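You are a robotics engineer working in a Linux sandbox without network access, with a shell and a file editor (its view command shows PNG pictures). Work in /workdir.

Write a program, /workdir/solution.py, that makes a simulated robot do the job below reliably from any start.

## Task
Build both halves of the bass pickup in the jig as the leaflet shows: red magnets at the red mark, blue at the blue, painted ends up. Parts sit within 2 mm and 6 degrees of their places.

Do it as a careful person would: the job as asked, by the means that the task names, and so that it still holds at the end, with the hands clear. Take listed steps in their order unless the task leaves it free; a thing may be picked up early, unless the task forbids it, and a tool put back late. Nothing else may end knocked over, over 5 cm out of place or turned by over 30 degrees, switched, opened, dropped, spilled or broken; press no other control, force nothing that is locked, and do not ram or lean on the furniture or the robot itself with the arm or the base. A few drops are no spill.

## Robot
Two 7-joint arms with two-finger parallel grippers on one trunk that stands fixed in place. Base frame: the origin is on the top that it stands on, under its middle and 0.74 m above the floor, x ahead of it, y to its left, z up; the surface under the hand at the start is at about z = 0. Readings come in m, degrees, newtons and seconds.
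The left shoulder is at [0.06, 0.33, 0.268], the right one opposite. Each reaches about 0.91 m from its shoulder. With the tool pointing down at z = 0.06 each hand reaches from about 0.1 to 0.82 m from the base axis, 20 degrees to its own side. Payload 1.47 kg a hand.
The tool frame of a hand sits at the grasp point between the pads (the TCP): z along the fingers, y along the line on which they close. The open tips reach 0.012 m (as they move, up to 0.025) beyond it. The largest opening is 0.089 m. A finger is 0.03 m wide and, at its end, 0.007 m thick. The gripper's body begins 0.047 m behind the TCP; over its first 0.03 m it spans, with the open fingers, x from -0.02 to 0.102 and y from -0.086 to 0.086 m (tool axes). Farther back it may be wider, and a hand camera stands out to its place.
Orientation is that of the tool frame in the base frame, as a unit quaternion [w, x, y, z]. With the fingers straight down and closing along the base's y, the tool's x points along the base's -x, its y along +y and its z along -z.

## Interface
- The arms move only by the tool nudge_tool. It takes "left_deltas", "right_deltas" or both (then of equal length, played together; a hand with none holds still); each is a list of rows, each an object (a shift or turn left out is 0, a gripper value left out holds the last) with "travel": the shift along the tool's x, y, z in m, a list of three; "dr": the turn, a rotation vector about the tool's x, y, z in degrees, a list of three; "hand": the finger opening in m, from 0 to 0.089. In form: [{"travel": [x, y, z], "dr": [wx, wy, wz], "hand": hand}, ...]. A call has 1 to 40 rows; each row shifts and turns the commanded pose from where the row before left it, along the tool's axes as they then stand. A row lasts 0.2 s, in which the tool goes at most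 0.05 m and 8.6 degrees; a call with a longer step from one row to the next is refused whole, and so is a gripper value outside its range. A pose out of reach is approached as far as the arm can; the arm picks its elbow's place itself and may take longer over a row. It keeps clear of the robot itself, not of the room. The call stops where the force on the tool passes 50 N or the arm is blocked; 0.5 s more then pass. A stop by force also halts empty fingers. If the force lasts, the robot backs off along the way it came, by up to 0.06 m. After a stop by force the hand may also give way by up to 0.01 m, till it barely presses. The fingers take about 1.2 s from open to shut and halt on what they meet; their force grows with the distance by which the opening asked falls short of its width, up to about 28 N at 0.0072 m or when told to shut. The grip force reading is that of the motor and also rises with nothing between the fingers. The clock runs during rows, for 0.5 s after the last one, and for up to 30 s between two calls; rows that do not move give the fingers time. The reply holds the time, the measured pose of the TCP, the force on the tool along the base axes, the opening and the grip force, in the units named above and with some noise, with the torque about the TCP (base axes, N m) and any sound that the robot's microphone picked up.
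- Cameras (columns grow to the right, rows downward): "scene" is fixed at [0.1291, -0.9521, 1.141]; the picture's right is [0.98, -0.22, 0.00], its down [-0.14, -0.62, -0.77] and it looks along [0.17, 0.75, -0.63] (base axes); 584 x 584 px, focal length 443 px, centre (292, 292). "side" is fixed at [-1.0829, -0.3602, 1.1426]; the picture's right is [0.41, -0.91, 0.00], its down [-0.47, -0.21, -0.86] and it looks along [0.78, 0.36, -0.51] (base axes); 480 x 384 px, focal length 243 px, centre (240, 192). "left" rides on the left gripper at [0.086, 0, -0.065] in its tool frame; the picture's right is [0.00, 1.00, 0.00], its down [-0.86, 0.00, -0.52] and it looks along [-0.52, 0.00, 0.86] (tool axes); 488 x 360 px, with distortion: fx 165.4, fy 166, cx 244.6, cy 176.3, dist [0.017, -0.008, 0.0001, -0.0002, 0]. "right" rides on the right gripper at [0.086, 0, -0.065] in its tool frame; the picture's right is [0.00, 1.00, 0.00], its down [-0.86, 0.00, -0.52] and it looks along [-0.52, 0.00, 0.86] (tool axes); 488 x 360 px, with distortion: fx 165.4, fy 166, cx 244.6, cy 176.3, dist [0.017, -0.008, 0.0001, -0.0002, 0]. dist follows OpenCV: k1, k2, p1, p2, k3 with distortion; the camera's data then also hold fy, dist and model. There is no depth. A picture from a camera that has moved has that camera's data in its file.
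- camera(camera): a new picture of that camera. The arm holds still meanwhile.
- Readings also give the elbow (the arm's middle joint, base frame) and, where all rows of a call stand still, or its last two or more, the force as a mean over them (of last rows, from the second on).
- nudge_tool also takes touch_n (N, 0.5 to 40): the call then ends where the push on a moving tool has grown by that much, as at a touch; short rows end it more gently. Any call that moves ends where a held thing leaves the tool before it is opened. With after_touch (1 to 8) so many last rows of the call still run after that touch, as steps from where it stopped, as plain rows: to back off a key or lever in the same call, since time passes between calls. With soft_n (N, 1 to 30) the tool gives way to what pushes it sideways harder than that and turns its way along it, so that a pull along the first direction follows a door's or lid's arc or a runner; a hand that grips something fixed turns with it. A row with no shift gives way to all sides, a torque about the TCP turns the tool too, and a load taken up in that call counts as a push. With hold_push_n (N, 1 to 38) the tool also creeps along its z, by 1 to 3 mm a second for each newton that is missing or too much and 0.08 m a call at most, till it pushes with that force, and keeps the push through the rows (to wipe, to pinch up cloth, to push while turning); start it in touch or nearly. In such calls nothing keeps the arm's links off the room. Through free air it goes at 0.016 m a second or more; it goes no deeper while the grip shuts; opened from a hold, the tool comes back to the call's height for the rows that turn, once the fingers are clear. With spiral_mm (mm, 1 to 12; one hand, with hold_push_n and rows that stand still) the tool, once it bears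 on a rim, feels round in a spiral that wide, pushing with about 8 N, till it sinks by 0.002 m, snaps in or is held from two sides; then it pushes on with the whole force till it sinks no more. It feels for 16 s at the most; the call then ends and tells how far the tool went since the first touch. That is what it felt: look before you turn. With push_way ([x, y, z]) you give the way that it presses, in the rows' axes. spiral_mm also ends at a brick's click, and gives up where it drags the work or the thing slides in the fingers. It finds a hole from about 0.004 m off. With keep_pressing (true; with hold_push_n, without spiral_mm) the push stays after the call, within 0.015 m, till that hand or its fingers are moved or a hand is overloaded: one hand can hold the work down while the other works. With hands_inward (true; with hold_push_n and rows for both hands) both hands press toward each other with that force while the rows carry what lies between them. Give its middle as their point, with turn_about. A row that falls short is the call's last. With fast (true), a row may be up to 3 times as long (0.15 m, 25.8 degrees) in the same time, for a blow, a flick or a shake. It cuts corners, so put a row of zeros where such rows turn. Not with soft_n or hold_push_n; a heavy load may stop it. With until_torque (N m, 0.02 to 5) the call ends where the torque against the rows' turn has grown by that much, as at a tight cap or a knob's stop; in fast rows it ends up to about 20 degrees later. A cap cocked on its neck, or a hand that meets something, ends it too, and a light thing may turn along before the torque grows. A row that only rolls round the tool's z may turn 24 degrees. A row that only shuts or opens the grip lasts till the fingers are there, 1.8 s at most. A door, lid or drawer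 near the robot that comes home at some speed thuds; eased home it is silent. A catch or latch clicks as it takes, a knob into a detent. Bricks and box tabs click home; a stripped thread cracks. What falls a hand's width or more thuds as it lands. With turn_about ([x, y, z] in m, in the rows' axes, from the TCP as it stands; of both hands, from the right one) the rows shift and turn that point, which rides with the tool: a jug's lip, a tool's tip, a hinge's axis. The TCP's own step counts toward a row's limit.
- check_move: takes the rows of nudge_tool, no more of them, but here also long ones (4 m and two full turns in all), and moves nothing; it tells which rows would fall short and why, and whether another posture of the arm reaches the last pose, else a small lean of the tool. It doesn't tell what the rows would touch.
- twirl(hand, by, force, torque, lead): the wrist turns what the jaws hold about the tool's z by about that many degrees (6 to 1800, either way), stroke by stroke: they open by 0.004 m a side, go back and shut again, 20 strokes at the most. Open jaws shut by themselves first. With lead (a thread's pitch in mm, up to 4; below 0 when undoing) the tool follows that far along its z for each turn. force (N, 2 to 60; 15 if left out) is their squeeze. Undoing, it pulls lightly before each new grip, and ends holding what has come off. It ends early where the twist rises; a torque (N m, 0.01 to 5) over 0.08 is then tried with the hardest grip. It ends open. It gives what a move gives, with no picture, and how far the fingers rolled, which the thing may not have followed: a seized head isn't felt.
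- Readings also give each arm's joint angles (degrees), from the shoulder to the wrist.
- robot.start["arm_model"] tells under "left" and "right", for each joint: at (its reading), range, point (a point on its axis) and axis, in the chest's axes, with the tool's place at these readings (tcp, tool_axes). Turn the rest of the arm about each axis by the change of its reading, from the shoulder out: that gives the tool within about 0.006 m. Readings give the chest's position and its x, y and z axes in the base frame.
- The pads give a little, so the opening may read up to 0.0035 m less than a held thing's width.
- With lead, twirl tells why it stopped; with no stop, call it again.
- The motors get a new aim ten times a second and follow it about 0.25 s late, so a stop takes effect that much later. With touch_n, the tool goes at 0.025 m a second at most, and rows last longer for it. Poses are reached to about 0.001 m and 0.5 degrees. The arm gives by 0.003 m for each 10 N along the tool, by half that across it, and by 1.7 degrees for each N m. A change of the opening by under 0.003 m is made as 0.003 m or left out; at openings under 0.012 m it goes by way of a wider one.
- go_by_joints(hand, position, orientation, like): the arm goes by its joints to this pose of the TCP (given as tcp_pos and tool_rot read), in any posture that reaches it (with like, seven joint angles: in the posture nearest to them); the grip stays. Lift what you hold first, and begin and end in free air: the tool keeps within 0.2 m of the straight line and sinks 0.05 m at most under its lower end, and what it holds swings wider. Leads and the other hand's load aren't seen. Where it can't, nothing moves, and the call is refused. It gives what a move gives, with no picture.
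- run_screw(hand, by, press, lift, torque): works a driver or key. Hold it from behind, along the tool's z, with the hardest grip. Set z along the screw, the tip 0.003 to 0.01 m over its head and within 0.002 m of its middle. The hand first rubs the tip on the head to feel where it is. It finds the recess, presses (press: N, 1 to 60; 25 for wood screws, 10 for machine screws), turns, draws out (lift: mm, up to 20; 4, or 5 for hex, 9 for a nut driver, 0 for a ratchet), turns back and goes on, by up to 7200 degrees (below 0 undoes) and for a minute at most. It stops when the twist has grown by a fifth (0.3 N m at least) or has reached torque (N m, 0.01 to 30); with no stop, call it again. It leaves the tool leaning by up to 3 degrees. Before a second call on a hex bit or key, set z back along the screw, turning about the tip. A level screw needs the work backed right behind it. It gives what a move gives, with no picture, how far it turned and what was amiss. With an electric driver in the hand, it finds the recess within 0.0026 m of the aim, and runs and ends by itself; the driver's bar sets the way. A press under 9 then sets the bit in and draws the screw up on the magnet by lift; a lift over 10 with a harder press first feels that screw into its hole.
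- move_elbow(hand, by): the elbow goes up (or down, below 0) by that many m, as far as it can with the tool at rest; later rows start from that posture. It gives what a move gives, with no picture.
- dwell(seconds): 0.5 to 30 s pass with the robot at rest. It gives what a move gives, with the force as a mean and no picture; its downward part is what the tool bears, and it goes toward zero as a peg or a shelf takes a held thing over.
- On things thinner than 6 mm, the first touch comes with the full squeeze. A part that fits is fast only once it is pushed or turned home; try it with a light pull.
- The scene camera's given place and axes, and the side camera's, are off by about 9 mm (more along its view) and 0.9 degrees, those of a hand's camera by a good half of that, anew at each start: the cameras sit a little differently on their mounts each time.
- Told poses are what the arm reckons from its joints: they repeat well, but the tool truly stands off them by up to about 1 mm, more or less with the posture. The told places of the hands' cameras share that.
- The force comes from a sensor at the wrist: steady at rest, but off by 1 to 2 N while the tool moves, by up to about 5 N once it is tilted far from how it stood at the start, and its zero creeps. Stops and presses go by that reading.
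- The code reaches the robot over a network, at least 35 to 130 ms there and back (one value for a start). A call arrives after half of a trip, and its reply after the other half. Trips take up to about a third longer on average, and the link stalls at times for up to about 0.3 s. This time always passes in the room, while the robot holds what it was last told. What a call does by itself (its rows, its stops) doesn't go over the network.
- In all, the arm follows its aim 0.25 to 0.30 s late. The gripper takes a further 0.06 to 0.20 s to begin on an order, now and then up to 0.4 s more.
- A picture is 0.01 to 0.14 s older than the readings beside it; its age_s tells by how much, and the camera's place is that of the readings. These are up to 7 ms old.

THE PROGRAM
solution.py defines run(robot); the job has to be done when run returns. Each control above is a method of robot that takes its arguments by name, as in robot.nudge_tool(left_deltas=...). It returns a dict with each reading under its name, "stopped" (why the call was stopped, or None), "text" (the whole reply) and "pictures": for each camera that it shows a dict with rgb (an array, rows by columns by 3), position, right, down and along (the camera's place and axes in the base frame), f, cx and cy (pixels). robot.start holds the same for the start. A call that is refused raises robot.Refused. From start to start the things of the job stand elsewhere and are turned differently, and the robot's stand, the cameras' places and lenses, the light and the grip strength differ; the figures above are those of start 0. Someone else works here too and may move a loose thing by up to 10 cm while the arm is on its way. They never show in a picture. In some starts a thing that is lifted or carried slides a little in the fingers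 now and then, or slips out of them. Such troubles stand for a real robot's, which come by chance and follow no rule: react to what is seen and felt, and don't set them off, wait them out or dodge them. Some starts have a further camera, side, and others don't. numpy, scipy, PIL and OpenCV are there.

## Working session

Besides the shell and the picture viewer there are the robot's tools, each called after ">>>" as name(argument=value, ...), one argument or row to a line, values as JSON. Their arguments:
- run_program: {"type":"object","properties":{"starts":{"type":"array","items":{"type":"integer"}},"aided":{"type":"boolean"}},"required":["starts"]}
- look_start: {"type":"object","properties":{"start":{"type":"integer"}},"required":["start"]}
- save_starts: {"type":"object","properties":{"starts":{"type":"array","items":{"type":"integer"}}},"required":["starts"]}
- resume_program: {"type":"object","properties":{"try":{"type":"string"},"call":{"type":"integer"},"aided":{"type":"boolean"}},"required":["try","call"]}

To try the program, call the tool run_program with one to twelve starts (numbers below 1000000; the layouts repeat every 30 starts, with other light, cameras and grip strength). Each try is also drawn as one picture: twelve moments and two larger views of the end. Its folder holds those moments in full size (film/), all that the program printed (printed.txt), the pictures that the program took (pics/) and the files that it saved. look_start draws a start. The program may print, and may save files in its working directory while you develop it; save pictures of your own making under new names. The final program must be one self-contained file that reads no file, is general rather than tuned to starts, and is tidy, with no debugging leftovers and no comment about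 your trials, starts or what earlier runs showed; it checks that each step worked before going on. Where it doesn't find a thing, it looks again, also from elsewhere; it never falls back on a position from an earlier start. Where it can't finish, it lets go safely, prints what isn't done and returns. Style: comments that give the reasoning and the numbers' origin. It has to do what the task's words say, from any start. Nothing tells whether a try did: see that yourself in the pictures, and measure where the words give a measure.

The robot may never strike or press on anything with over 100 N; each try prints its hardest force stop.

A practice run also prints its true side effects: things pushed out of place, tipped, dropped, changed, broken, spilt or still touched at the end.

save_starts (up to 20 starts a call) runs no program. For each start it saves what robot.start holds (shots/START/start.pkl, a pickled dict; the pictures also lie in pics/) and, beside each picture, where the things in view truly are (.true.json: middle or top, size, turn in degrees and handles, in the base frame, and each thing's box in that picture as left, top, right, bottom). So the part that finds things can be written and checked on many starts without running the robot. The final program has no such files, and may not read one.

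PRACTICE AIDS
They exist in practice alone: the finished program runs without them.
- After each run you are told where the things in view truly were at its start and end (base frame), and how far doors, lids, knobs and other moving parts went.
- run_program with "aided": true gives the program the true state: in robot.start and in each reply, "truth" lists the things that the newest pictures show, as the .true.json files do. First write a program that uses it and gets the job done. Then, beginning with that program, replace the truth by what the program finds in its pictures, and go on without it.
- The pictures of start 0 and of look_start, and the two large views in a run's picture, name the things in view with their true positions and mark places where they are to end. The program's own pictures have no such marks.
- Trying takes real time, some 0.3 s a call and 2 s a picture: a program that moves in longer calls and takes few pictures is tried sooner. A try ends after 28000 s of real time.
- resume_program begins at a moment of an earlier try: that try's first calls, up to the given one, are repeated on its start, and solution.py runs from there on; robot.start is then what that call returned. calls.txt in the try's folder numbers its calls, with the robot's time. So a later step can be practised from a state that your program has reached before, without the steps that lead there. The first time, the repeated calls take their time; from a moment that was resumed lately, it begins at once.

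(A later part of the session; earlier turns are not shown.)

View /workdir/v/end45.png

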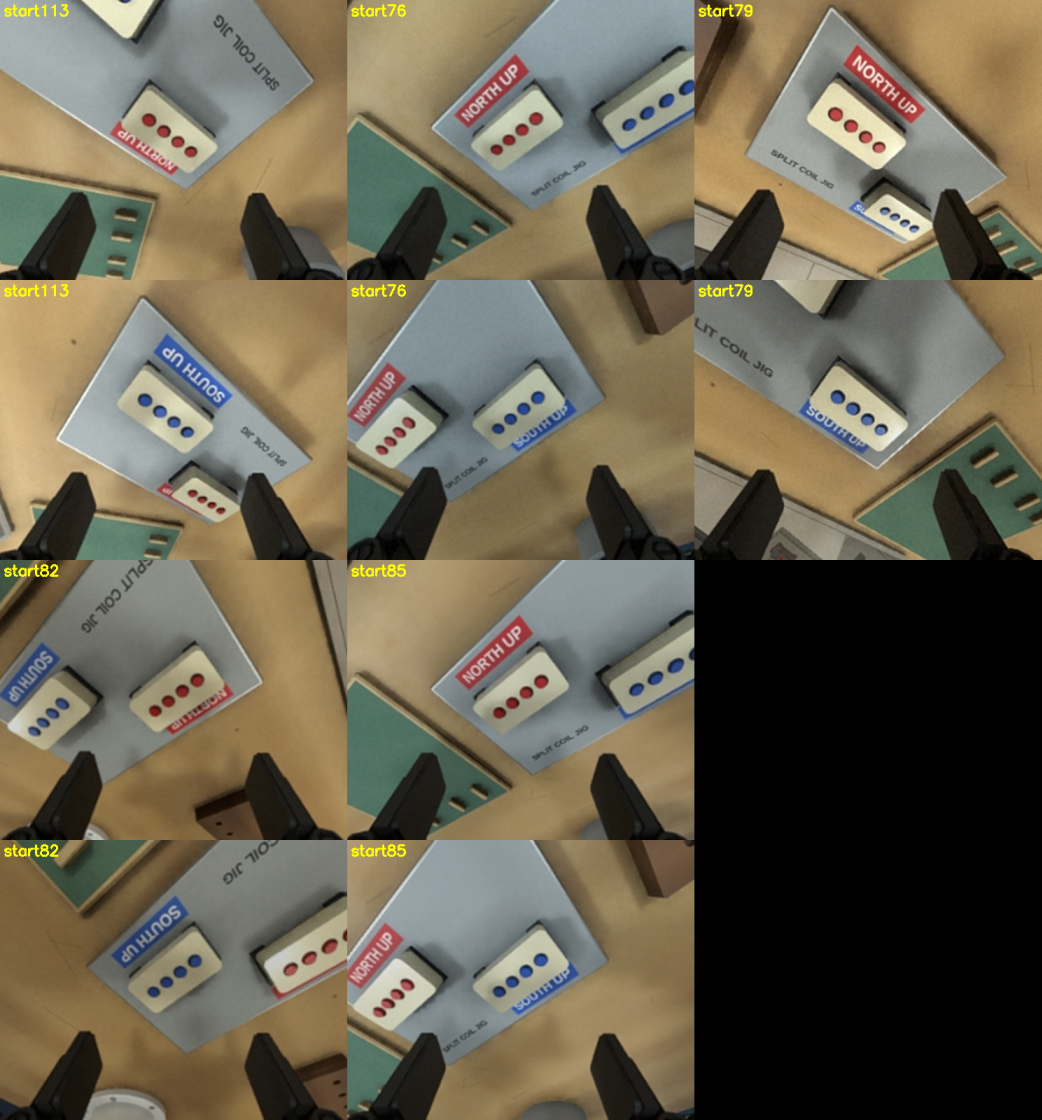

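```bash
cd /workdir && ls runs | tail -12 && cat runs/045_start81/printed.txt | head -60 && cmp solution.py v/final_v2.py.txt && echo same
```

```text
040_start71
040_start83
040_start87
041_start83
042_start83
044_start83
045_start113
045_start76
045_start79
045_start81
045_start82
045_start85
a part has slipped out of the right hand; looking again
the fingers met something on their way to a red magnet; looking again
the fingers met something on their way to a red magnet; looking again
the fingers met something on their way to a red magnet; looking again
the fingers met something on their way to a red magnet; looking again
the fingers did not get hold of a red magnet; looking again
the fingers met something on their way to a red magnet; looking again
the fingers met something on their way to a red magnet; looking again
a red magnet is not where it was; looking again
the fingers met something on their way to a red magnet; looking again
the fingers met something on their way to a red magnet; looking again
the fingers met something on their way to a red magnet; looking again
a red magnet is not where it was; looking again
the fingers met something on their way to a red magnet; looking again
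the fingers met something on their way to a red magnet; looking again
the fingers met something on their way to a red magnet; looking again
the fingers met something on their way to a red magnet; looking again
the fingers did not get hold of a red magnet; looking again
the fingers met something on their way to a red magnet; looking again
the fingers met something on their way to a red magnet; looking again
Not done: a red magnet at the red mark; a blue magnet at the blue mark; a blue magnet at the blue mark; a blue magnet at the blue mark; a blue magnet at the blue mark; a cover at the red mark; a cover at the blue mark
same
```

```bash
cd /workdir && python3 grid.py v/g.png 045_start81 335 346 354 422 485 560 693 758 820 && cat grid.py
```

```text
import sys,glob,cv2,numpy as np
r=sys.argv[2]; T=[]
for n in sys.argv[3:]:
    p=glob.glob(f'runs/{r}/pics/{int(n):03d}_*.png')[0]
    im=cv2.imread(p); cv2.putText(im,n,(5,22),0,.7,(0,255,255),2); T.append(im)
while len(T)%3: T.append(T[0]*0)
cv2.imwrite(sys.argv[1],np.vstack([np.hstack(T[i:i+3]) for i in range(0,len(T),3)]))
```

View /workdir/v/g.png

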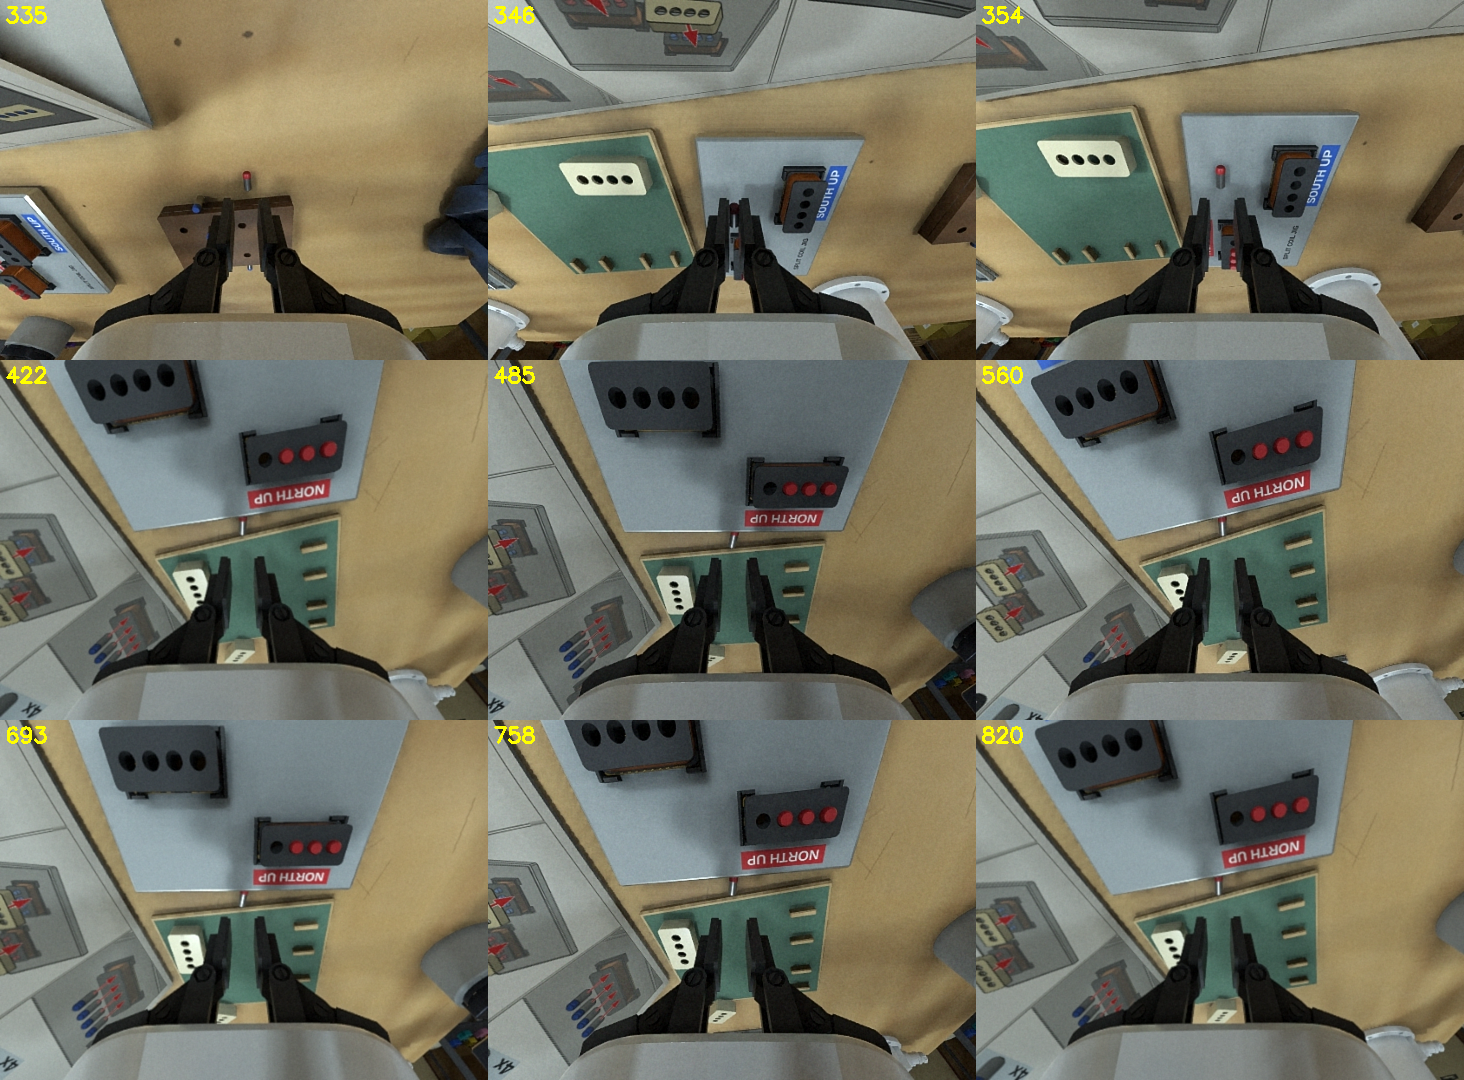

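```bash
cd /workdir && cat src/a_head.py src/b_arm.py
```

```text
"""Builds both halves of the bass pickup in the jig.

The leaflet's order is: a brass plate into each nest, a coil on each plate, four red magnets
into the coil at the red mark and four blue ones into the other, painted ends up, and a cover
over each coil.

Everything is found with the hands' cameras, since the fixed ones are too far away for holes
with under a millimetre of play. A sweep along the bench finds the jig and the loose parts;
a look from close by precedes each grip. Over the jig, the held part and its place are measured
in the same picture, the part is lowered by touch, and two more pictures check that it sits.
A part that lies on its side is passed from hand to hand to stand it up. After any setback
(a slip, a thing that was moved, a part that will not go in) the bench is surveyed anew.
"""
import contextlib
import copy
import itertools

import cv2
import numpy as np
from scipy import ndimage
from scipy.optimize import least_squares
from scipy.spatial.transform import Rotation

MM = 0.001
UP = np.array([0.0, 0.0, 1.0])


class Setback(Exception):
    """A step did not work; whoever catches this looks again and tries anew."""


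class Slip(Setback):
    """A part has left the hand."""


class Jolt(Setback):
    """A move was stopped by force."""


class OutOfReach(Setback):
    """The arm cannot get there. Nothing was touched, so another way can be tried at once."""


# --------------------------------------------------------------------------- geometry

def turn(vector):
    """Rotation matrix of a rotation vector (radians)."""
    return cv2.Rodrigues(np.asarray(vector, float))[0]


def turn_vector(matrix):
    return Rotation.from_matrix(matrix).as_rotvec()


def about_z(degrees):
    return turn([0, 0, np.radians(degrees)])


def about_y(degrees):
    return turn([0, np.radians(degrees), 0])


def pointing_down(yaw):
    """Tool axes with the fingers down. At yaw 0 the hand's camera is on the robot's side."""
    return about_z(yaw) @ np.diag([-1.0, 1.0, -1.0])


def heading(vector):
    return np.degrees(np.arctan2(vector[1], vector[0]))


def wrap(degrees, period=360):
    return (degrees + period / 2) % period - period / 2


def unit(vector):
    return np.asarray(vector, float) / max(np.linalg.norm(vector), 1e-12)


class Pose:
    """A frame: `p` is its origin, the columns of `R` are its axes."""

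    def __init__(self, p, R=np.eye(3)):
        self.p, self.R = np.array(p, float), np.array(R, float)

    def __call__(self, points):
        return np.asarray(points) @ self.R.T + self.p

    def __matmul__(self, other):
        return Pose(self(other.p), self.R @ other.R)

    def inv(self):
        return Pose(-self.R.T @ self.p, self.R.T)

    def shifted(self, by):
        return Pose(self.p + by, self.R)

    def raised(self, by):
        return self.shifted(UP * by)

    def backed(self, by):
        """Drawn back along its own z, as a hand draws back from what it points at."""
        return self.shifted(-self.R[:, 2] * by)

    def spun(self, degrees):
        return Pose(self.p, self.R @ about_z(degrees))

    def levelled(self):
        return Pose(self.p, about_z(self.yaw))

    def at_height(self, z):
        return self.raised(z - self.p[2])

    def varied(self, change):
        """Shifted by change[:3] and turned by change[3:], along and about its own axes."""
        return self @ Pose(change[:3], turn(change[3:]))

    @property
    def yaw(self):
        return heading(self.R[:, 0])

    @property
    def tilt(self):
        return np.degrees(np.arccos(np.clip(abs(self.R[2, 2]), 0, 1)))


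def angle_between(a, b):
    return np.degrees(np.linalg.norm(turn_vector(a.R.T @ b.R)))


# --------------------------------------------------------------------------- the arms

OPEN = 0.089
TRAVEL_Z = 0.11     # a held magnet hangs 36 mm lower, a swing dips by up to 15 mm, the work is 40 mm high
WRIST = 0.25        # from the TCP back to the wrist
ROLL_LIMIT = 171    # the last joint ends at 175 degrees


def tip_reach(opening):
    """How far the finger tips stand beyond the TCP. The fingers swing on 55 mm links, which
    stand straight at an opening of 17 mm: 12 mm when wide open, 25 mm at the most."""
    return 0.0253 - 0.055 + np.sqrt(0.055 ** 2 - ((opening - 0.017) / 2) ** 2)


def overhead(pose):
    return pose.at_height(max(pose.p[2], TRAVEL_Z))


class Linkage:
    """Kinematics from the robot's own arm model; used to choose postures."""

    def __init__(self, model, chest):
        self.at, self.limits = np.array(model["at"]), np.array(model["range"])
        self.points = chest(model["point"])
        self.axes = np.array([unit(a) for a in model["axis"]]) @ chest.R.T
        self.tool = chest @ Pose(model["tcp"], np.transpose(model["tool_axes"]))

    def forward(self, joints):
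        """The tool's pose and the Jacobian."""
        link, points, axes = Pose([0, 0, 0]), [], []
        for point, axis, angle in zip(self.points, self.axes, np.radians(joints - self.at)):
            points.append(link(point))
            axes.append(link.R @ axis)
            R = turn(axis * angle)
            link = link @ Pose(point - R @ point, R)
        tool, axes = link @ self.tool, np.array(axes)
        return tool, np.vstack([np.cross(axes, tool.p - points).T, axes.T])

    def solve(self, pose, joints):
        """Joint angles near `joints` that reach a pose, or None. The third joint, which
        would swing the elbow aside, stays as it is."""
        weight = np.array([1, 1, 1, 0.2, 0.2, 0.2])     # a radian counts as the hand's length
        for _ in range(30):
            tool, jacobian = self.forward(joints)
            error = np.r_[pose.p - tool.p, turn_vector(pose.R @ tool.R.T)] * weight
            if np.linalg.norm(error) < 0.5 * MM:
                return wrap(joints - self.limits.mean(1)) + self.limits.mean(1)
            jacobian = jacobian * weight[:, None] * (np.arange(7) != 2)
            step = np.degrees(jacobian.T @ np.linalg.solve(jacobian @ jacobian.T + 1e-5 * np.eye(6), error))
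            joints = joints + step * min(1, 25 / abs(step).max())
        return None

    def stops_between(self, start, goal):
        """Turning each joint evenly swings the hand on an arc. Where that would dip or
        bulge toward the leaflet by over 15 mm, these postures on the way straighten it."""
        halfway = (start + goal) / 2
        a, b, middle = (self.forward(joints)[0] for joints in (start, goal, halfway))
        x, z = min(middle.p[0], max(a.p[0], b.p[0], 0.33)), max(middle.p[2], min(a.p[2], b.p[2]))
        better = Pose([x, middle.p[1], z], middle.R)
        stop = self.solve(better, halfway) if np.linalg.norm(better.p - middle.p) > 0.015 else None
        if stop is None:
            return []
        stop[6] = halfway[6]
        return [*self.stops_between(start, stop), stop, *self.stops_between(stop, goal)]


def rows_through(start, poses, step, degrees):
    """Rows for nudge_tool that lead through the poses, none longer than step and degrees.
    The robot plays rows to 0.1 mm only, so each row makes up for the rounding of the last."""
    rows, before, reached = [], np.zeros(3), start
    for pose in poses:
        shift, spin = pose.p - start.p, turn_vector(start.R.T @ pose.R)
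        if np.linalg.norm(before) > MM and unit(shift) @ unit(before) < 0.5:
            rows.append({})     # the arm lags by a row and would cut the corner
        count = int(np.ceil(max(np.linalg.norm(shift) / step,
                                np.degrees(np.linalg.norm(spin)) / degrees, 1e-9)))
        for t in np.arange(1, count + 1) / count:
            gap = reached.inv() @ Pose(start.p + shift * t, start.R @ turn(spin * t))
            travel, dr = gap.p.round(4), np.degrees(turn_vector(gap.R)).round(1)
            rows.append({"travel": travel.tolist(), "dr": dr.tolist()})
            reached = reached.varied(np.r_[travel, np.radians(dr)])
        start, before = pose, shift
    return rows


class Arm:
    def __init__(self, robot, side):
        start = robot.start
        self.robot, self.side = robot, side
        chest = Pose(start["chest position"], np.transpose(start["chest axes"]))
        self.linkage = Linkage(start["arm_model"][side], chest)
        self.column = self.linkage.points[0, :2]
        self.outward = np.sign(self.column[1])
        self.read(start)
        self.aim = self.pose        # rows count from the commanded pose, not the measured one
        self.eye = self.pose.inv()(start["pictures"][side]["position"])
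        self.mount = np.zeros(6)    # how the camera sits off its told place, in its own axes
        self.calibrated = False

    def read(self, reply):
        def get(name):
            return np.array(reply[f"{self.side}_{name}"], float)
        self.pose = Pose(get("tcp_pos"), Rotation.from_quat(np.roll(get("tool_rot"), -1)).as_matrix())
        self.force, self.joints = get("contact_force"), get("joint angles")
        self.opening, self.reply = float(get("gripper_width")), reply

    def look(self):
        return View(self.robot.camera(camera=self.side)["pictures"][self.side], self)

    def send(self, rows, **options):
        """Play some rows. Returns why they were stopped early, if they were."""
        try:
            self.read(self.robot.nudge_tool(**{f"{self.side}_deltas": rows}, **options))
        except self.robot.Refused as refusal:
            raise OutOfReach(f"the {self.side} arm refused a move: {refusal}") from None
        return self.outcome(expect_touch=bool(options))

    def outcome(self, expect_touch=False):
        stopped = self.reply["stopped"] or ""
        if "left the tool" in stopped:
            trouble = Slip(f"a part has slipped out of the {self.side} hand")
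        elif stopped and not expect_touch:
            trouble = Jolt(f"the {self.side} arm was {stopped.split(';')[0]}")
        elif "out of reach" in self.reply["text"]:
            trouble = OutOfReach(f"the {self.side} arm fell short")
        else:
            return stopped
        self.aim = self.pose
        raise trouble

    def move(self, *poses, step=0.04, hand=None, **guard):
        """Straight lines through free air; with `touch_n`, through air that ought to be free."""
        rows = rows_through(self.aim, poses, step, 8.4)
        if hand is not None:
            rows[0]["hand"] = float(hand)
        for first in range(0, len(rows), 40):
            if self.send(rows[first:first + 40], **guard):
                self.aim = self.pose
                raise Setback(f"the {self.side} hand met something on its way")
        # The tool ends a steady half millimetre off its aim, give or take as much at random.
        # Taking over a part of each miss cancels the one without chasing the other.
        miss = poses[-1].inv() @ self.pose
        share = 0.4 if np.linalg.norm(miss.p) < 2 * MM else 0.8
        self.aim = poses[-1].varied(np.r_[miss.p, turn_vector(miss.R)] * share)

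    def settle(self, goal):
        """Come down onto a pose, and again from a little higher if that left the tool beside it."""
        self.move(goal, step=4 * MM, touch_n=10)
        for _ in range(3):
            if np.linalg.norm((self.pose.p - goal.p)[:2]) > 0.35 * MM:
                self.move(goal.raised(2 * MM), goal, touch_n=10)

    def feel(self, pose, newtons, step=2 * MM, slow=1.0):
        """Go straight toward a pose until something pushes back. A stop acts a row late, so
        the last stretch (`slow`), where a touch is due, goes in short steps."""
        start = self.aim
        way = unit(pose.p - start.p)
        near = pose.shifted(-way * slow) if np.linalg.norm(pose.p - start.p) > slow else start
        rows = rows_through(start, [near], 5 * MM, 4) if near is not start else []
        rows += rows_through(near, [pose], step, 4)
        touched = any(self.send(rows[first:first + 40], touch_n=newtons) for first in range(0, len(rows), 40))
        # After a touch the commanded pose stays on the line, as far along as the tool got.
        self.aim = Pose(start.p + way * ((self.pose.p - start.p) @ way), pose.R) if touched else pose
        return touched

    @staticmethod
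    def insist(action):
        """Finger tips that graze something while they squeeze can chatter enough to stop a
        call. What drives them no deeper is simply done again."""
        for _ in range(3):
            with contextlib.suppress(Jolt):
                return action()
        return action()

    def grip(self, opening):
        self.insist(lambda: self.send([{"hand": float(opening)}]))

    def lift(self, z):
        """Straight up to a height, slowly."""
        goal = self.aim.at_height(z)
        self.insist(lambda: self.move(goal, step=0.01))

    def reaches(self, poses):
        rows = rows_through(self.aim, poses, 0.3, 60)
        return "every row is in reach" in self.robot.check_move(**{f"{self.side}_deltas": rows})["text"]

    def first_in_reach(self, poses):
        return next((pose for pose in poses[:-1] if self.reaches([pose])), poses[-1])

    def look_twice(self):
        """Pictures from here and from 50 mm aside. One alone can't tell a tilt of 3 degrees from none."""
        first = self.look()
        self.move(self.first_in_reach([self.aim @ Pose([0, aside, 0]) for aside in (0.05, -0.05)]))
        return [first, self.look()]

    def rise(self):
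        """Up to travelling height; slanting toward the bench's middle if a shoulder is in the way."""
        if self.aim.p[2] < TRAVEL_Z - 0.005:
            inward = unit([0.35, 0, 0] - self.aim.at_height(0).p)
            self.move(self.first_in_reach([overhead(self.aim).shifted(inward * by) for by in (0, 0.03, 0.06)]))

    def bearing(self, pose):
        """The direction in which the wrist stands from the arm's column."""
        return heading(pose.backed(WRIST).p[:2] - self.column)

    def roll(self, pose):
        """The last joint's angle with the fingers down and the elbow up. Its two ends lie
        where the camera faces the column."""
        return wrap(heading(pose.R[:, 1] - np.cross(UP, pose.R[:, 0])) + 90 - self.bearing(pose))

    def posture(self, pose):
        """The joint angles at a pose with the elbow straight up, or None if the wrist would
        be near the end of its roll, or so nearly straight that it flips over."""
        # The left arm's first and last joint count the other way round.
        guess = np.array([-self.outward * self.bearing(pose), 0, 0, 130, 0, 50, self.outward * self.roll(pose)])
        joints = self.linkage.solve(pose, guess)
        return None if joints is None or abs(joints[6]) > ROLL_LIMIT or joints[5] < 10 else joints

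    def can_descend_to(self, pose):
        low, high = self.posture(pose), self.posture(overhead(pose))
        return low is not None and high is not None and abs(low[6] - high[6]) < 90

    def swing(self, pose, joints):
        orientation = np.roll(Rotation.from_matrix(pose.R).as_quat(), 1)
        try:
            self.read(self.robot.go_by_joints(hand=self.side, position=pose.p.tolist(),
                                              orientation=orientation.tolist(), like=joints.tolist()))
        except self.robot.Refused:
            raise OutOfReach(f"the {self.side} arm finds no way to {pose.p.round(3)}") from None
        self.outcome()
        self.aim = pose

    def go(self, goal, then=(), hand=None):
        """Travel to a pose from which the poses `then` are in reach: straight up, across by
        the joints, straight down. On long rows the elbow would wander until a joint jams."""
        if np.linalg.norm(goal.p[:2] - self.aim.p[:2]) > 0.03 or angle_between(self.aim, goal) > 20:
            joints = self.posture(overhead(goal))
            if joints is None:
                raise OutOfReach(f"the {self.side} arm has no posture for {goal.p.round(3)}")
            self.rise()
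            for stop in self.linkage.stops_between(self.joints, joints):
                self.swing(self.linkage.forward(stop)[0], stop)
            self.swing(overhead(goal), joints)
        if not self.reaches([goal, *then]):
            raise OutOfReach(f"the {self.side} arm cannot reach {goal.p.round(3)}")
        self.move(goal, hand=hand)
```

```bash
cd /workdir && cat src/e_plan.py
```

```text
# --------------------------------------------------------------------------- ways to hold things

# How far the finger tips go below a thing's top. On a plate they pass its underside by 2 mm;
# on a magnet they leave 11 mm free, of which 6 go into the coil before it is let go.
DEPTH = {"plate": 0.004, "coil": 0.010, **dict.fromkeys(["cover", *COLOURS, *TUMBLED], 0.009)}
FINGER_EDGE = 0.015     # half a finger's width
AT_EDGE = 0.0105        # this far from a finger's middle, a magnet is flush with its edge
OVER_EDGE = 0.0125      # held this far out, a magnet may touch a wall and the fingers still pass


class Grip:
    """`held` is the thing's pose in the tool, `width` what the jaws span, `room` their gap on
    either side before they shut. `drawback` counts against it when grips are compared.
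    A grip `to_pass` leaves the other hand room to take the thing over."""

    def __init__(self, held, width, room, drawback):
        self.held, self.width, self.drawback, self.to_pass = held, width, drawback, False
        self.opening = width + 2 * room
        # What the fingers sweep as they shut; they thicken from 7 mm by 1 mm in 9.
        self.fingers = np.array([[x, side * y, tip_reach(width) - up]
                                 for x in np.linspace(-FINGER_EDGE, FINGER_EDGE, 7) for side in (1, -1)
                                 for up in (0.001, 0.008, 0.016, 0.028)
                                 for y in np.linspace(width / 2 + MM, self.opening / 2 + 0.007 + up / 9, 3)])


def from_above(kind, along=0.0, room=0.005, drawback=0.0, endwise=False, lean=0):
    """A grip on an upright thing, which sits `along` toward the camera's side of the fingers.
    With a `lean` above 0 that side goes down, and the wrist goes with it."""
    width = SIZE[kind][0 if endwise else 1]
    axes = about_y(lean) @ pointing_down(90 * endwise).T
    return Grip(Pose([along, 0, tip_reach(width) - DEPTH[kind]], axes), width, room, drawback + abs(lean) / 4)


def on_its_side(direction, along, room=0.005, drawback=0.0, lean=0):
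    """A grip on a lying magnet. The tips aim 1.5 mm below its underside, to stop on the floor."""
    width = MAGNET_LENGTH if direction % 180 else 2 * MAGNET_RADIUS
    axes = about_y(lean) @ about_z(direction) @ about_y(90)
    lowest = np.sign(lean) * FINGER_EDGE
    middle = [lowest, 0, tip_reach(width)] + about_y(lean) @ [along - lowest, 0, -MAGNET_RADIUS - 1.5 * MM]
    return Grip(Pose(middle + axes[:, 2] * MAGNET_LENGTH / 2, axes), width, room, drawback + abs(lean) / 4)


def on_its_end(colour, lean, room=0.005, drawback=0.0):
    """A grip on an upright magnet's top that leaves it in the camera's view."""
    return from_above(colour, AT_EDGE - DEPTH[colour] * np.tan(np.radians(lean)), room, drawback, lean=lean)


def grips_for(thing, to_slot, floor):
    """A lean takes the wrist away from an arm's column. It spoils the view and the hold, so
    steep ones, and any on a coil or cover, only serve to fetch a thing to a spare place."""
    kind, grips = thing.kind, []
    leans = () if to_slot else (15, -15, 27, -27)
    for room, tight in ((0.005, 0), (0.0025, 2)):
        if to_slot and not thing.upright:       # a magnet's painted end stands 12 mm clear of the fingers
            grips += [on_its_side(0, 0.017, room, tight) if thing.lies else from_above(kind, 0, room + MM, tight, True)]
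            grips[-1].to_pass = True
            continue
        if thing.lies:
            for direction, odd in ((0, 0), (90, 1), (180, 0)):
                grips += [on_its_side(direction, along, room, tight + odd) for along in (0, OVER_EDGE, -OVER_EDGE)]
                grips += [on_its_side(direction, np.sign(lean) * OVER_EDGE, room, tight + odd, lean) for lean in leans]
        elif kind in COLOURS:
            grips += [on_its_end(kind, lean, room, tight) for lean in (0, 12, 24)]
            grips += [from_above(kind, along, room, tight + odd)        # the fingers hide those at the far edge
                      for along, odd in ((0, 1), (-AT_EDGE, 3), (OVER_EDGE, 3), (-OVER_EDGE, 6))]
            grips += [from_above(kind, AT_EDGE + MM, room, tight + 3, lean=12)]
        elif kind == "plate":
            grips += [from_above(kind, np.sign(lean) * FINGER_EDGE, room, tight, lean=lean)
                      for lean in leans or (15, -15)]
            if abs(thing.pose.R[2, 1]) > 0.1:       # propped up on one side, it is taken by its ends' raised halves
                grips += [from_above(kind, along, room + MM, tight, True) for along in (0.012, -0.012)]
        else:
            grips += [from_above(kind, np.sign(lean) * AT_EDGE, room + MM, tight + 4 * endwise, endwise, lean)
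                      for lean in leans for endwise in (False, True)]
        # Off its riser, level tips ride up over a plate; only leaning ones bite, with their corners.
        if thing.part in HOLE_RADIUS or (kind == "plate" and thing.pose.p[2] - max(floor, BOARD_TOP) > 0.006):
            grips += [from_above(kind, along, room + MM, tight + odd, endwise)
                      for along, endwise, odd in ((0, False, 0), (0.012, False, 1), (-0.012, False, 2), (0, True, 4))]
    return grips


def clearance(points, boxes):
    """The least gap between some points and the boxes that stand higher than they are."""
    return min(box.distance(points[points[:, 2] < box.top]).min(initial=1.0) for box in boxes) if boxes else 1.0


# The corners of the gripper's body and of its camera, and the camera's underside with 5 mm to spare.
HAND = np.array([[0.102, 0, -0.047], [0.102, 0, -0.09],
                 *([x, y, -0.047] for x in (-0.02, 0.02) for y in (-0.07, 0.07))])
CAMERA = np.array([[x, y, -0.042] for x in np.linspace(0.06, 0.102, 6) for y in np.linspace(-0.03, 0.03, 7)])


def strain(arm, tool):
    """How awkward a tool pose is for an arm: 0 is easy, 10 is at the limit."""
    def excess(value, scale):
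        return (max(value, 0) / scale) ** 2

    # By check_move, the wrist gets from 0.17 to 0.72 m from its own column and to within 0.13 m
    # of the other one; the hand's corners get to within 0.09 m of either.
    reach, to_other = (np.linalg.norm(tool.backed(WRIST).p[:2] - arm.column * [1, side]) for side in (1, -1))
    hand = tool(HAND)
    to_columns = min(np.linalg.norm(hand[:, :2] - arm.column * [1, side], axis=1).min() for side in (1, -1))
    if not 0.18 < reach < 0.71 or to_other < 0.14 or to_columns < 0.09 or abs(arm.roll(tool)) > ROLL_LIMIT:
        return np.inf
    # The leaflet stands right behind the work and leans back by 0.73 m for each m of height.
    toward_leaflet = (hand[:, 0] - 0.73 * hand[:, 2]).max()
    return (excess(0.23 - reach, 0.015) + excess(reach - 0.66, 0.02) + excess(0.18 - to_other, 0.013)
            + excess(0.125 - to_columns, 0.012) + excess(toward_leaflet - 0.37, 0.02)
            + excess(0.05 - hand[:, 2].min(), 0.008) + excess(abs(arm.roll(tool)) - 160, 7))


class Plan:
    def __init__(self, cost, arm, thing, grip, pose):
        self.cost, self.arm, self.thing, self.grip, self.pose = cost, arm, thing, grip, pose


# --------------------------------------------------------------------------- the bench

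# For each kind: how high its top ends above the jig; how far above that it first meets a
# rim (the brackets, the coil's face, the magnets' ends); and how far above it is let go.
TOP = {"plate": 0.002, "coil": 0.018, "cover": 0.020, "red": 0.022, "blue": 0.022}
RIM = {"plate": 0.005, "coil": 0.003, "cover": 0.016, "red": 0.016, "blue": 0.016}
LET_GO = {"plate": 0.002, "coil": 0.0, "cover": 0.0, "red": 0.010, "blue": 0.010}
SPARE_SPOTS = ([0.045, 0.035, 0], [-0.045, -0.035, 0])      # the jig's two bare quarters


class Slot:
    """A part's place. It is `tried` once a part was held over it, and `buried` once the next
    layer is on, which both hides the part and keeps it there."""

    def __init__(self, kind, half, hole=np.zeros(3)):
        self.kind, self.half, self.hole = kind, half, hole
        self.filled = self.tried = self.buried = False

    def __str__(self):
        return f"a {name_of(self.kind)} at the {self.half} mark"


class Bench:
    """What is known to stand where, and which hand and grip suit a move best."""

    def __init__(self, arms):
        self.arms, self.jig, self.stand, self.loose = arms, None, None, []
        self.coils = {half: Pose(NEST[half]) for half in COLOURS}      # where they sit in their nests
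        self.failed = []        # arms and tool poses that did not work out
        self.ghosts = []        # where a close look did not find what a survey had
        # The leaflet's order: plates, coils, red magnets, blue magnets, covers.
        self.slots = [*(Slot(kind, half) for kind in ("plate", "coil") for half in COLOURS),
                      *(Slot(half, half, hole) for half in COLOURS for hole in HOLES),
                      *(Slot("cover", half) for half in COLOURS)]

    def place_of(self, slot):
        """A slot in the jig's frame. Magnets and covers follow the coil, which has some play."""
        base = Pose(NEST[slot.half]) if slot.kind == "plate" else self.coils[slot.half]
        return base @ Pose(slot.hole + UP * TOP[slot.kind])

    def open_holes(self, half):
        return [slot.hole for slot in self.slots if slot.kind == half and not slot.filled]

    def missing(self):
        return [slot for slot in self.slots if not slot.filled]

    def seated(self):
        return [Thing(slot.kind, self.jig @ self.place_of(slot)) for slot in self.slots if slot.filled]

    def is_loose(self, thing):
        """Whether a find is more than another sight of a part that is in its place."""
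        apart = 0.025 if thing.kind in TUMBLED else 0.006
        return all(np.linalg.norm(other.pose.p - thing.pose.p) > apart
                   for other in self.seated() if other.kind == thing.part)

    def fill(self, slot):
        slot.filled = True
        for earlier in self.slots[:self.slots.index(slot)]:
            earlier.buried |= earlier.half == slot.half and earlier.kind != slot.kind

    def fixtures(self):
        boxes = [Box("jig", self.jig), *([Box("stand", self.stand)] if self.stand else [])]
        boxes += [Box("bracket", self.jig @ Pose(nest + end)) for nest in NEST.values() for end in BRACKETS]
        return boxes + [Box(thing.kind, thing.pose) for thing in self.seated()]

    def floor_under(self, point):
        """The height of what a magnet at this point would rest on."""
        holes = [(self.stand(STAND_HOLES), STAND_HOLE_FLOOR)] if self.stand else []
        holes += [(self.jig(self.coils[half](HOLES)), JIG_TOP + TOP["plate"]) for half in COLOURS
                  if any(slot.filled for slot in self.slots if (slot.kind, slot.half) == ("coil", half))]
        for places, floor in holes:
            if np.linalg.norm((places - point)[:, :2], axis=1).min() < MAGNET_RADIUS and point[2] < floor + 0.024:
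                return floor
        return max([0, *(box.top for box in self.fixtures() if box.distance(point)[0] < MM and box.top < point[2])])

    def others(self, thing):
        return [Box(other.kind, other.pose) for other in self.loose if other is not thing]

    def turnings(self, thing):
        """The poses that are the same to a thing's shape; a magnet's start square to the nearest wall."""
        if thing.kind in COLOURS and not thing.lies:
            wall = min(self.fixtures(), key=lambda box: abs(box.distance(thing.pose.p)[0]))
            return [Pose(thing.pose.p, wall.axes).spun(degrees) for degrees in range(0, 360, 15)]
        return [thing.pose] if thing.lies else [thing.pose, thing.pose.spun(180)]

    def vacant(self, thing, poses):
        """Those of the poses at which nothing loose lies in the thing's way. A survey may put a
        fallen plate as much too low as it is thick, so the test reaches 2 mm deeper."""
        others = self.others(thing)
        return [pose for pose in poses if clearance(Box(thing.kind, pose).filling() - 2 * MM * UP, others) > MM]

    def ways_in(self, thing, slot):
        """The poses at which a thing can be let go in a slot."""
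        place = self.jig @ self.place_of(slot)
        return [pose.raised(LET_GO[slot.kind]) for pose in self.vacant(thing, [place, place.spun(180)])]

    def spare_places(self, thing):
        poses = []
        for spot in SPARE_SPOTS:
            for degrees in range(0, 360, 30 if thing.kind in COLOURS else 180):
                if thing.lies:
                    cap = about_z(degrees)[:, 0] * MAGNET_LENGTH / 3 + UP * MAGNET_RADIUS
                    poses.append(self.jig @ lying(spot + cap, degrees))
                else:
                    poses.append(self.jig @ Pose(spot + UP * SIZE[thing.kind][2], about_z(degrees)))
        return self.vacant(thing, poses)

    def easiest(self, arm, grip, thing, poses):
        """The least cost at which a hand holds a thing at one of several poses, and that pose."""
        def effort(tool):
            repeats = sum(who is arm and np.linalg.norm(tool.p - failed.p) < 0.008 and angle_between(tool, failed) < 18
                          for who, failed in self.failed)
            return strain(arm, tool) + angle_between(arm.aim, tool) / 300 + 8 * repeats

        others, fixtures, best = self.others(thing), self.fixtures(), (np.inf, None)
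        tools = [pose @ grip.held.inv() for pose in poses]
        for cost, pose, tool in sorted(zip(map(effort, tools), poses, tools), key=lambda entry: entry[0]):
            if cost < best[0]:
                points, floor = tool(np.vstack([grip.fingers, CAMERA])), Box(thing.kind, pose).bottom
                # The floor merely stops the tips; but if it does so early, they get no hold.
                cost += 10 * max((floor - points[:, 2].min()) / MM - 1.5, 0) ** 2
                points[:, 2] = np.maximum(points[:, 2], floor + 1.5 * MM)
                # A survey is good to 2 mm, and landing on a fixture does no harm.
                loose, fixed = clearance(points, others) / MM, clearance(points, fixtures) / MM
                cost += max(5 - min(loose, fixed), 0) ** 2 / 2 if loose > 0 and fixed > -2 else np.inf
                if cost < best[0] and arm.can_descend_to(tool):
                    best = cost, pose
        return best

    def taking_grip(self, arm, thing, slot):
        """The least cost at which a hand that is passed a part puts it in, and its grip."""
        kind = thing.part
        grips = [on_its_end(kind, lean) for lean in (0, 12)] if kind in COLOURS else [from_above(kind, room=0.006)]
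        targets = self.ways_in(thing, slot)
        return min(((self.easiest(arm, grip, thing, targets)[0] + grip.drawback, grip) for grip in grips),
                   key=lambda entry: entry[0])

    def plans(self, thing, slot, busy):
        """Each way to bring a thing to a slot or, without a slot, to a spare place."""
        targets = self.ways_in(thing, slot) if slot else self.spare_places(thing)
        grips = grips_for(thing, slot, self.floor_under(thing.pose.p + UP * 0.004))
        for (arm, other), grip in itertools.product(itertools.permutations(self.arms), grips):
            cost, pose = self.easiest(arm, grip, thing, self.turnings(thing))
            if pose is not None:
                placing = (self.taking_grip(other, thing, slot) if grip.to_pass
                           else self.easiest(arm, grip, thing, targets))
                cost += placing[0] + grip.drawback + (arm is not busy) + 3 * (1 - thing.pose.match)
                if cost < np.inf:
                    yield Plan(cost, arm, thing, grip, pose)

    def best_plan(self, slot, busy):
        """The easiest move that fills a slot. If there is none, or only a poor one, a move
        that sets something aside (once): what lies on the nest, else a part or its neighbour."""
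        def near(point):
            return [thing for thing in self.loose if Box(thing.kind, thing.pose).distance(point)[0] < 0.035]

        parts = [thing for thing in self.loose if thing.part == slot.kind]
        if not parts:
            raise Setback(f"nothing was found for {slot}")
        direct = [plan for thing in parts for plan in self.plans(thing, slot, busy)]
        best = min(direct, key=lambda plan: plan.cost, default=None)
        if best and best.cost < 25:
            return best, slot
        for things in (near(self.jig(NEST[slot.half])), parts, [t for part in parts for t in near(part.pose.p)]):
            movable = [thing for thing in things
                       if np.linalg.norm((self.jig(SPARE_SPOTS) - thing.pose.p)[:, :2], axis=1).min() > 0.015]
            aside = min((plan for thing in movable for plan in self.plans(thing, None, busy)),
                        key=lambda plan: plan.cost, default=None)
            if aside and (not best or aside.cost < best.cost - 10):
                return aside, None
        if not best:
            self.ghosts = [thing.pose.p for thing in parts]     # finds that were doubted get another chance
            raise Setback(f"no hand can get at the part for {slot}")
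        return best, slot
```

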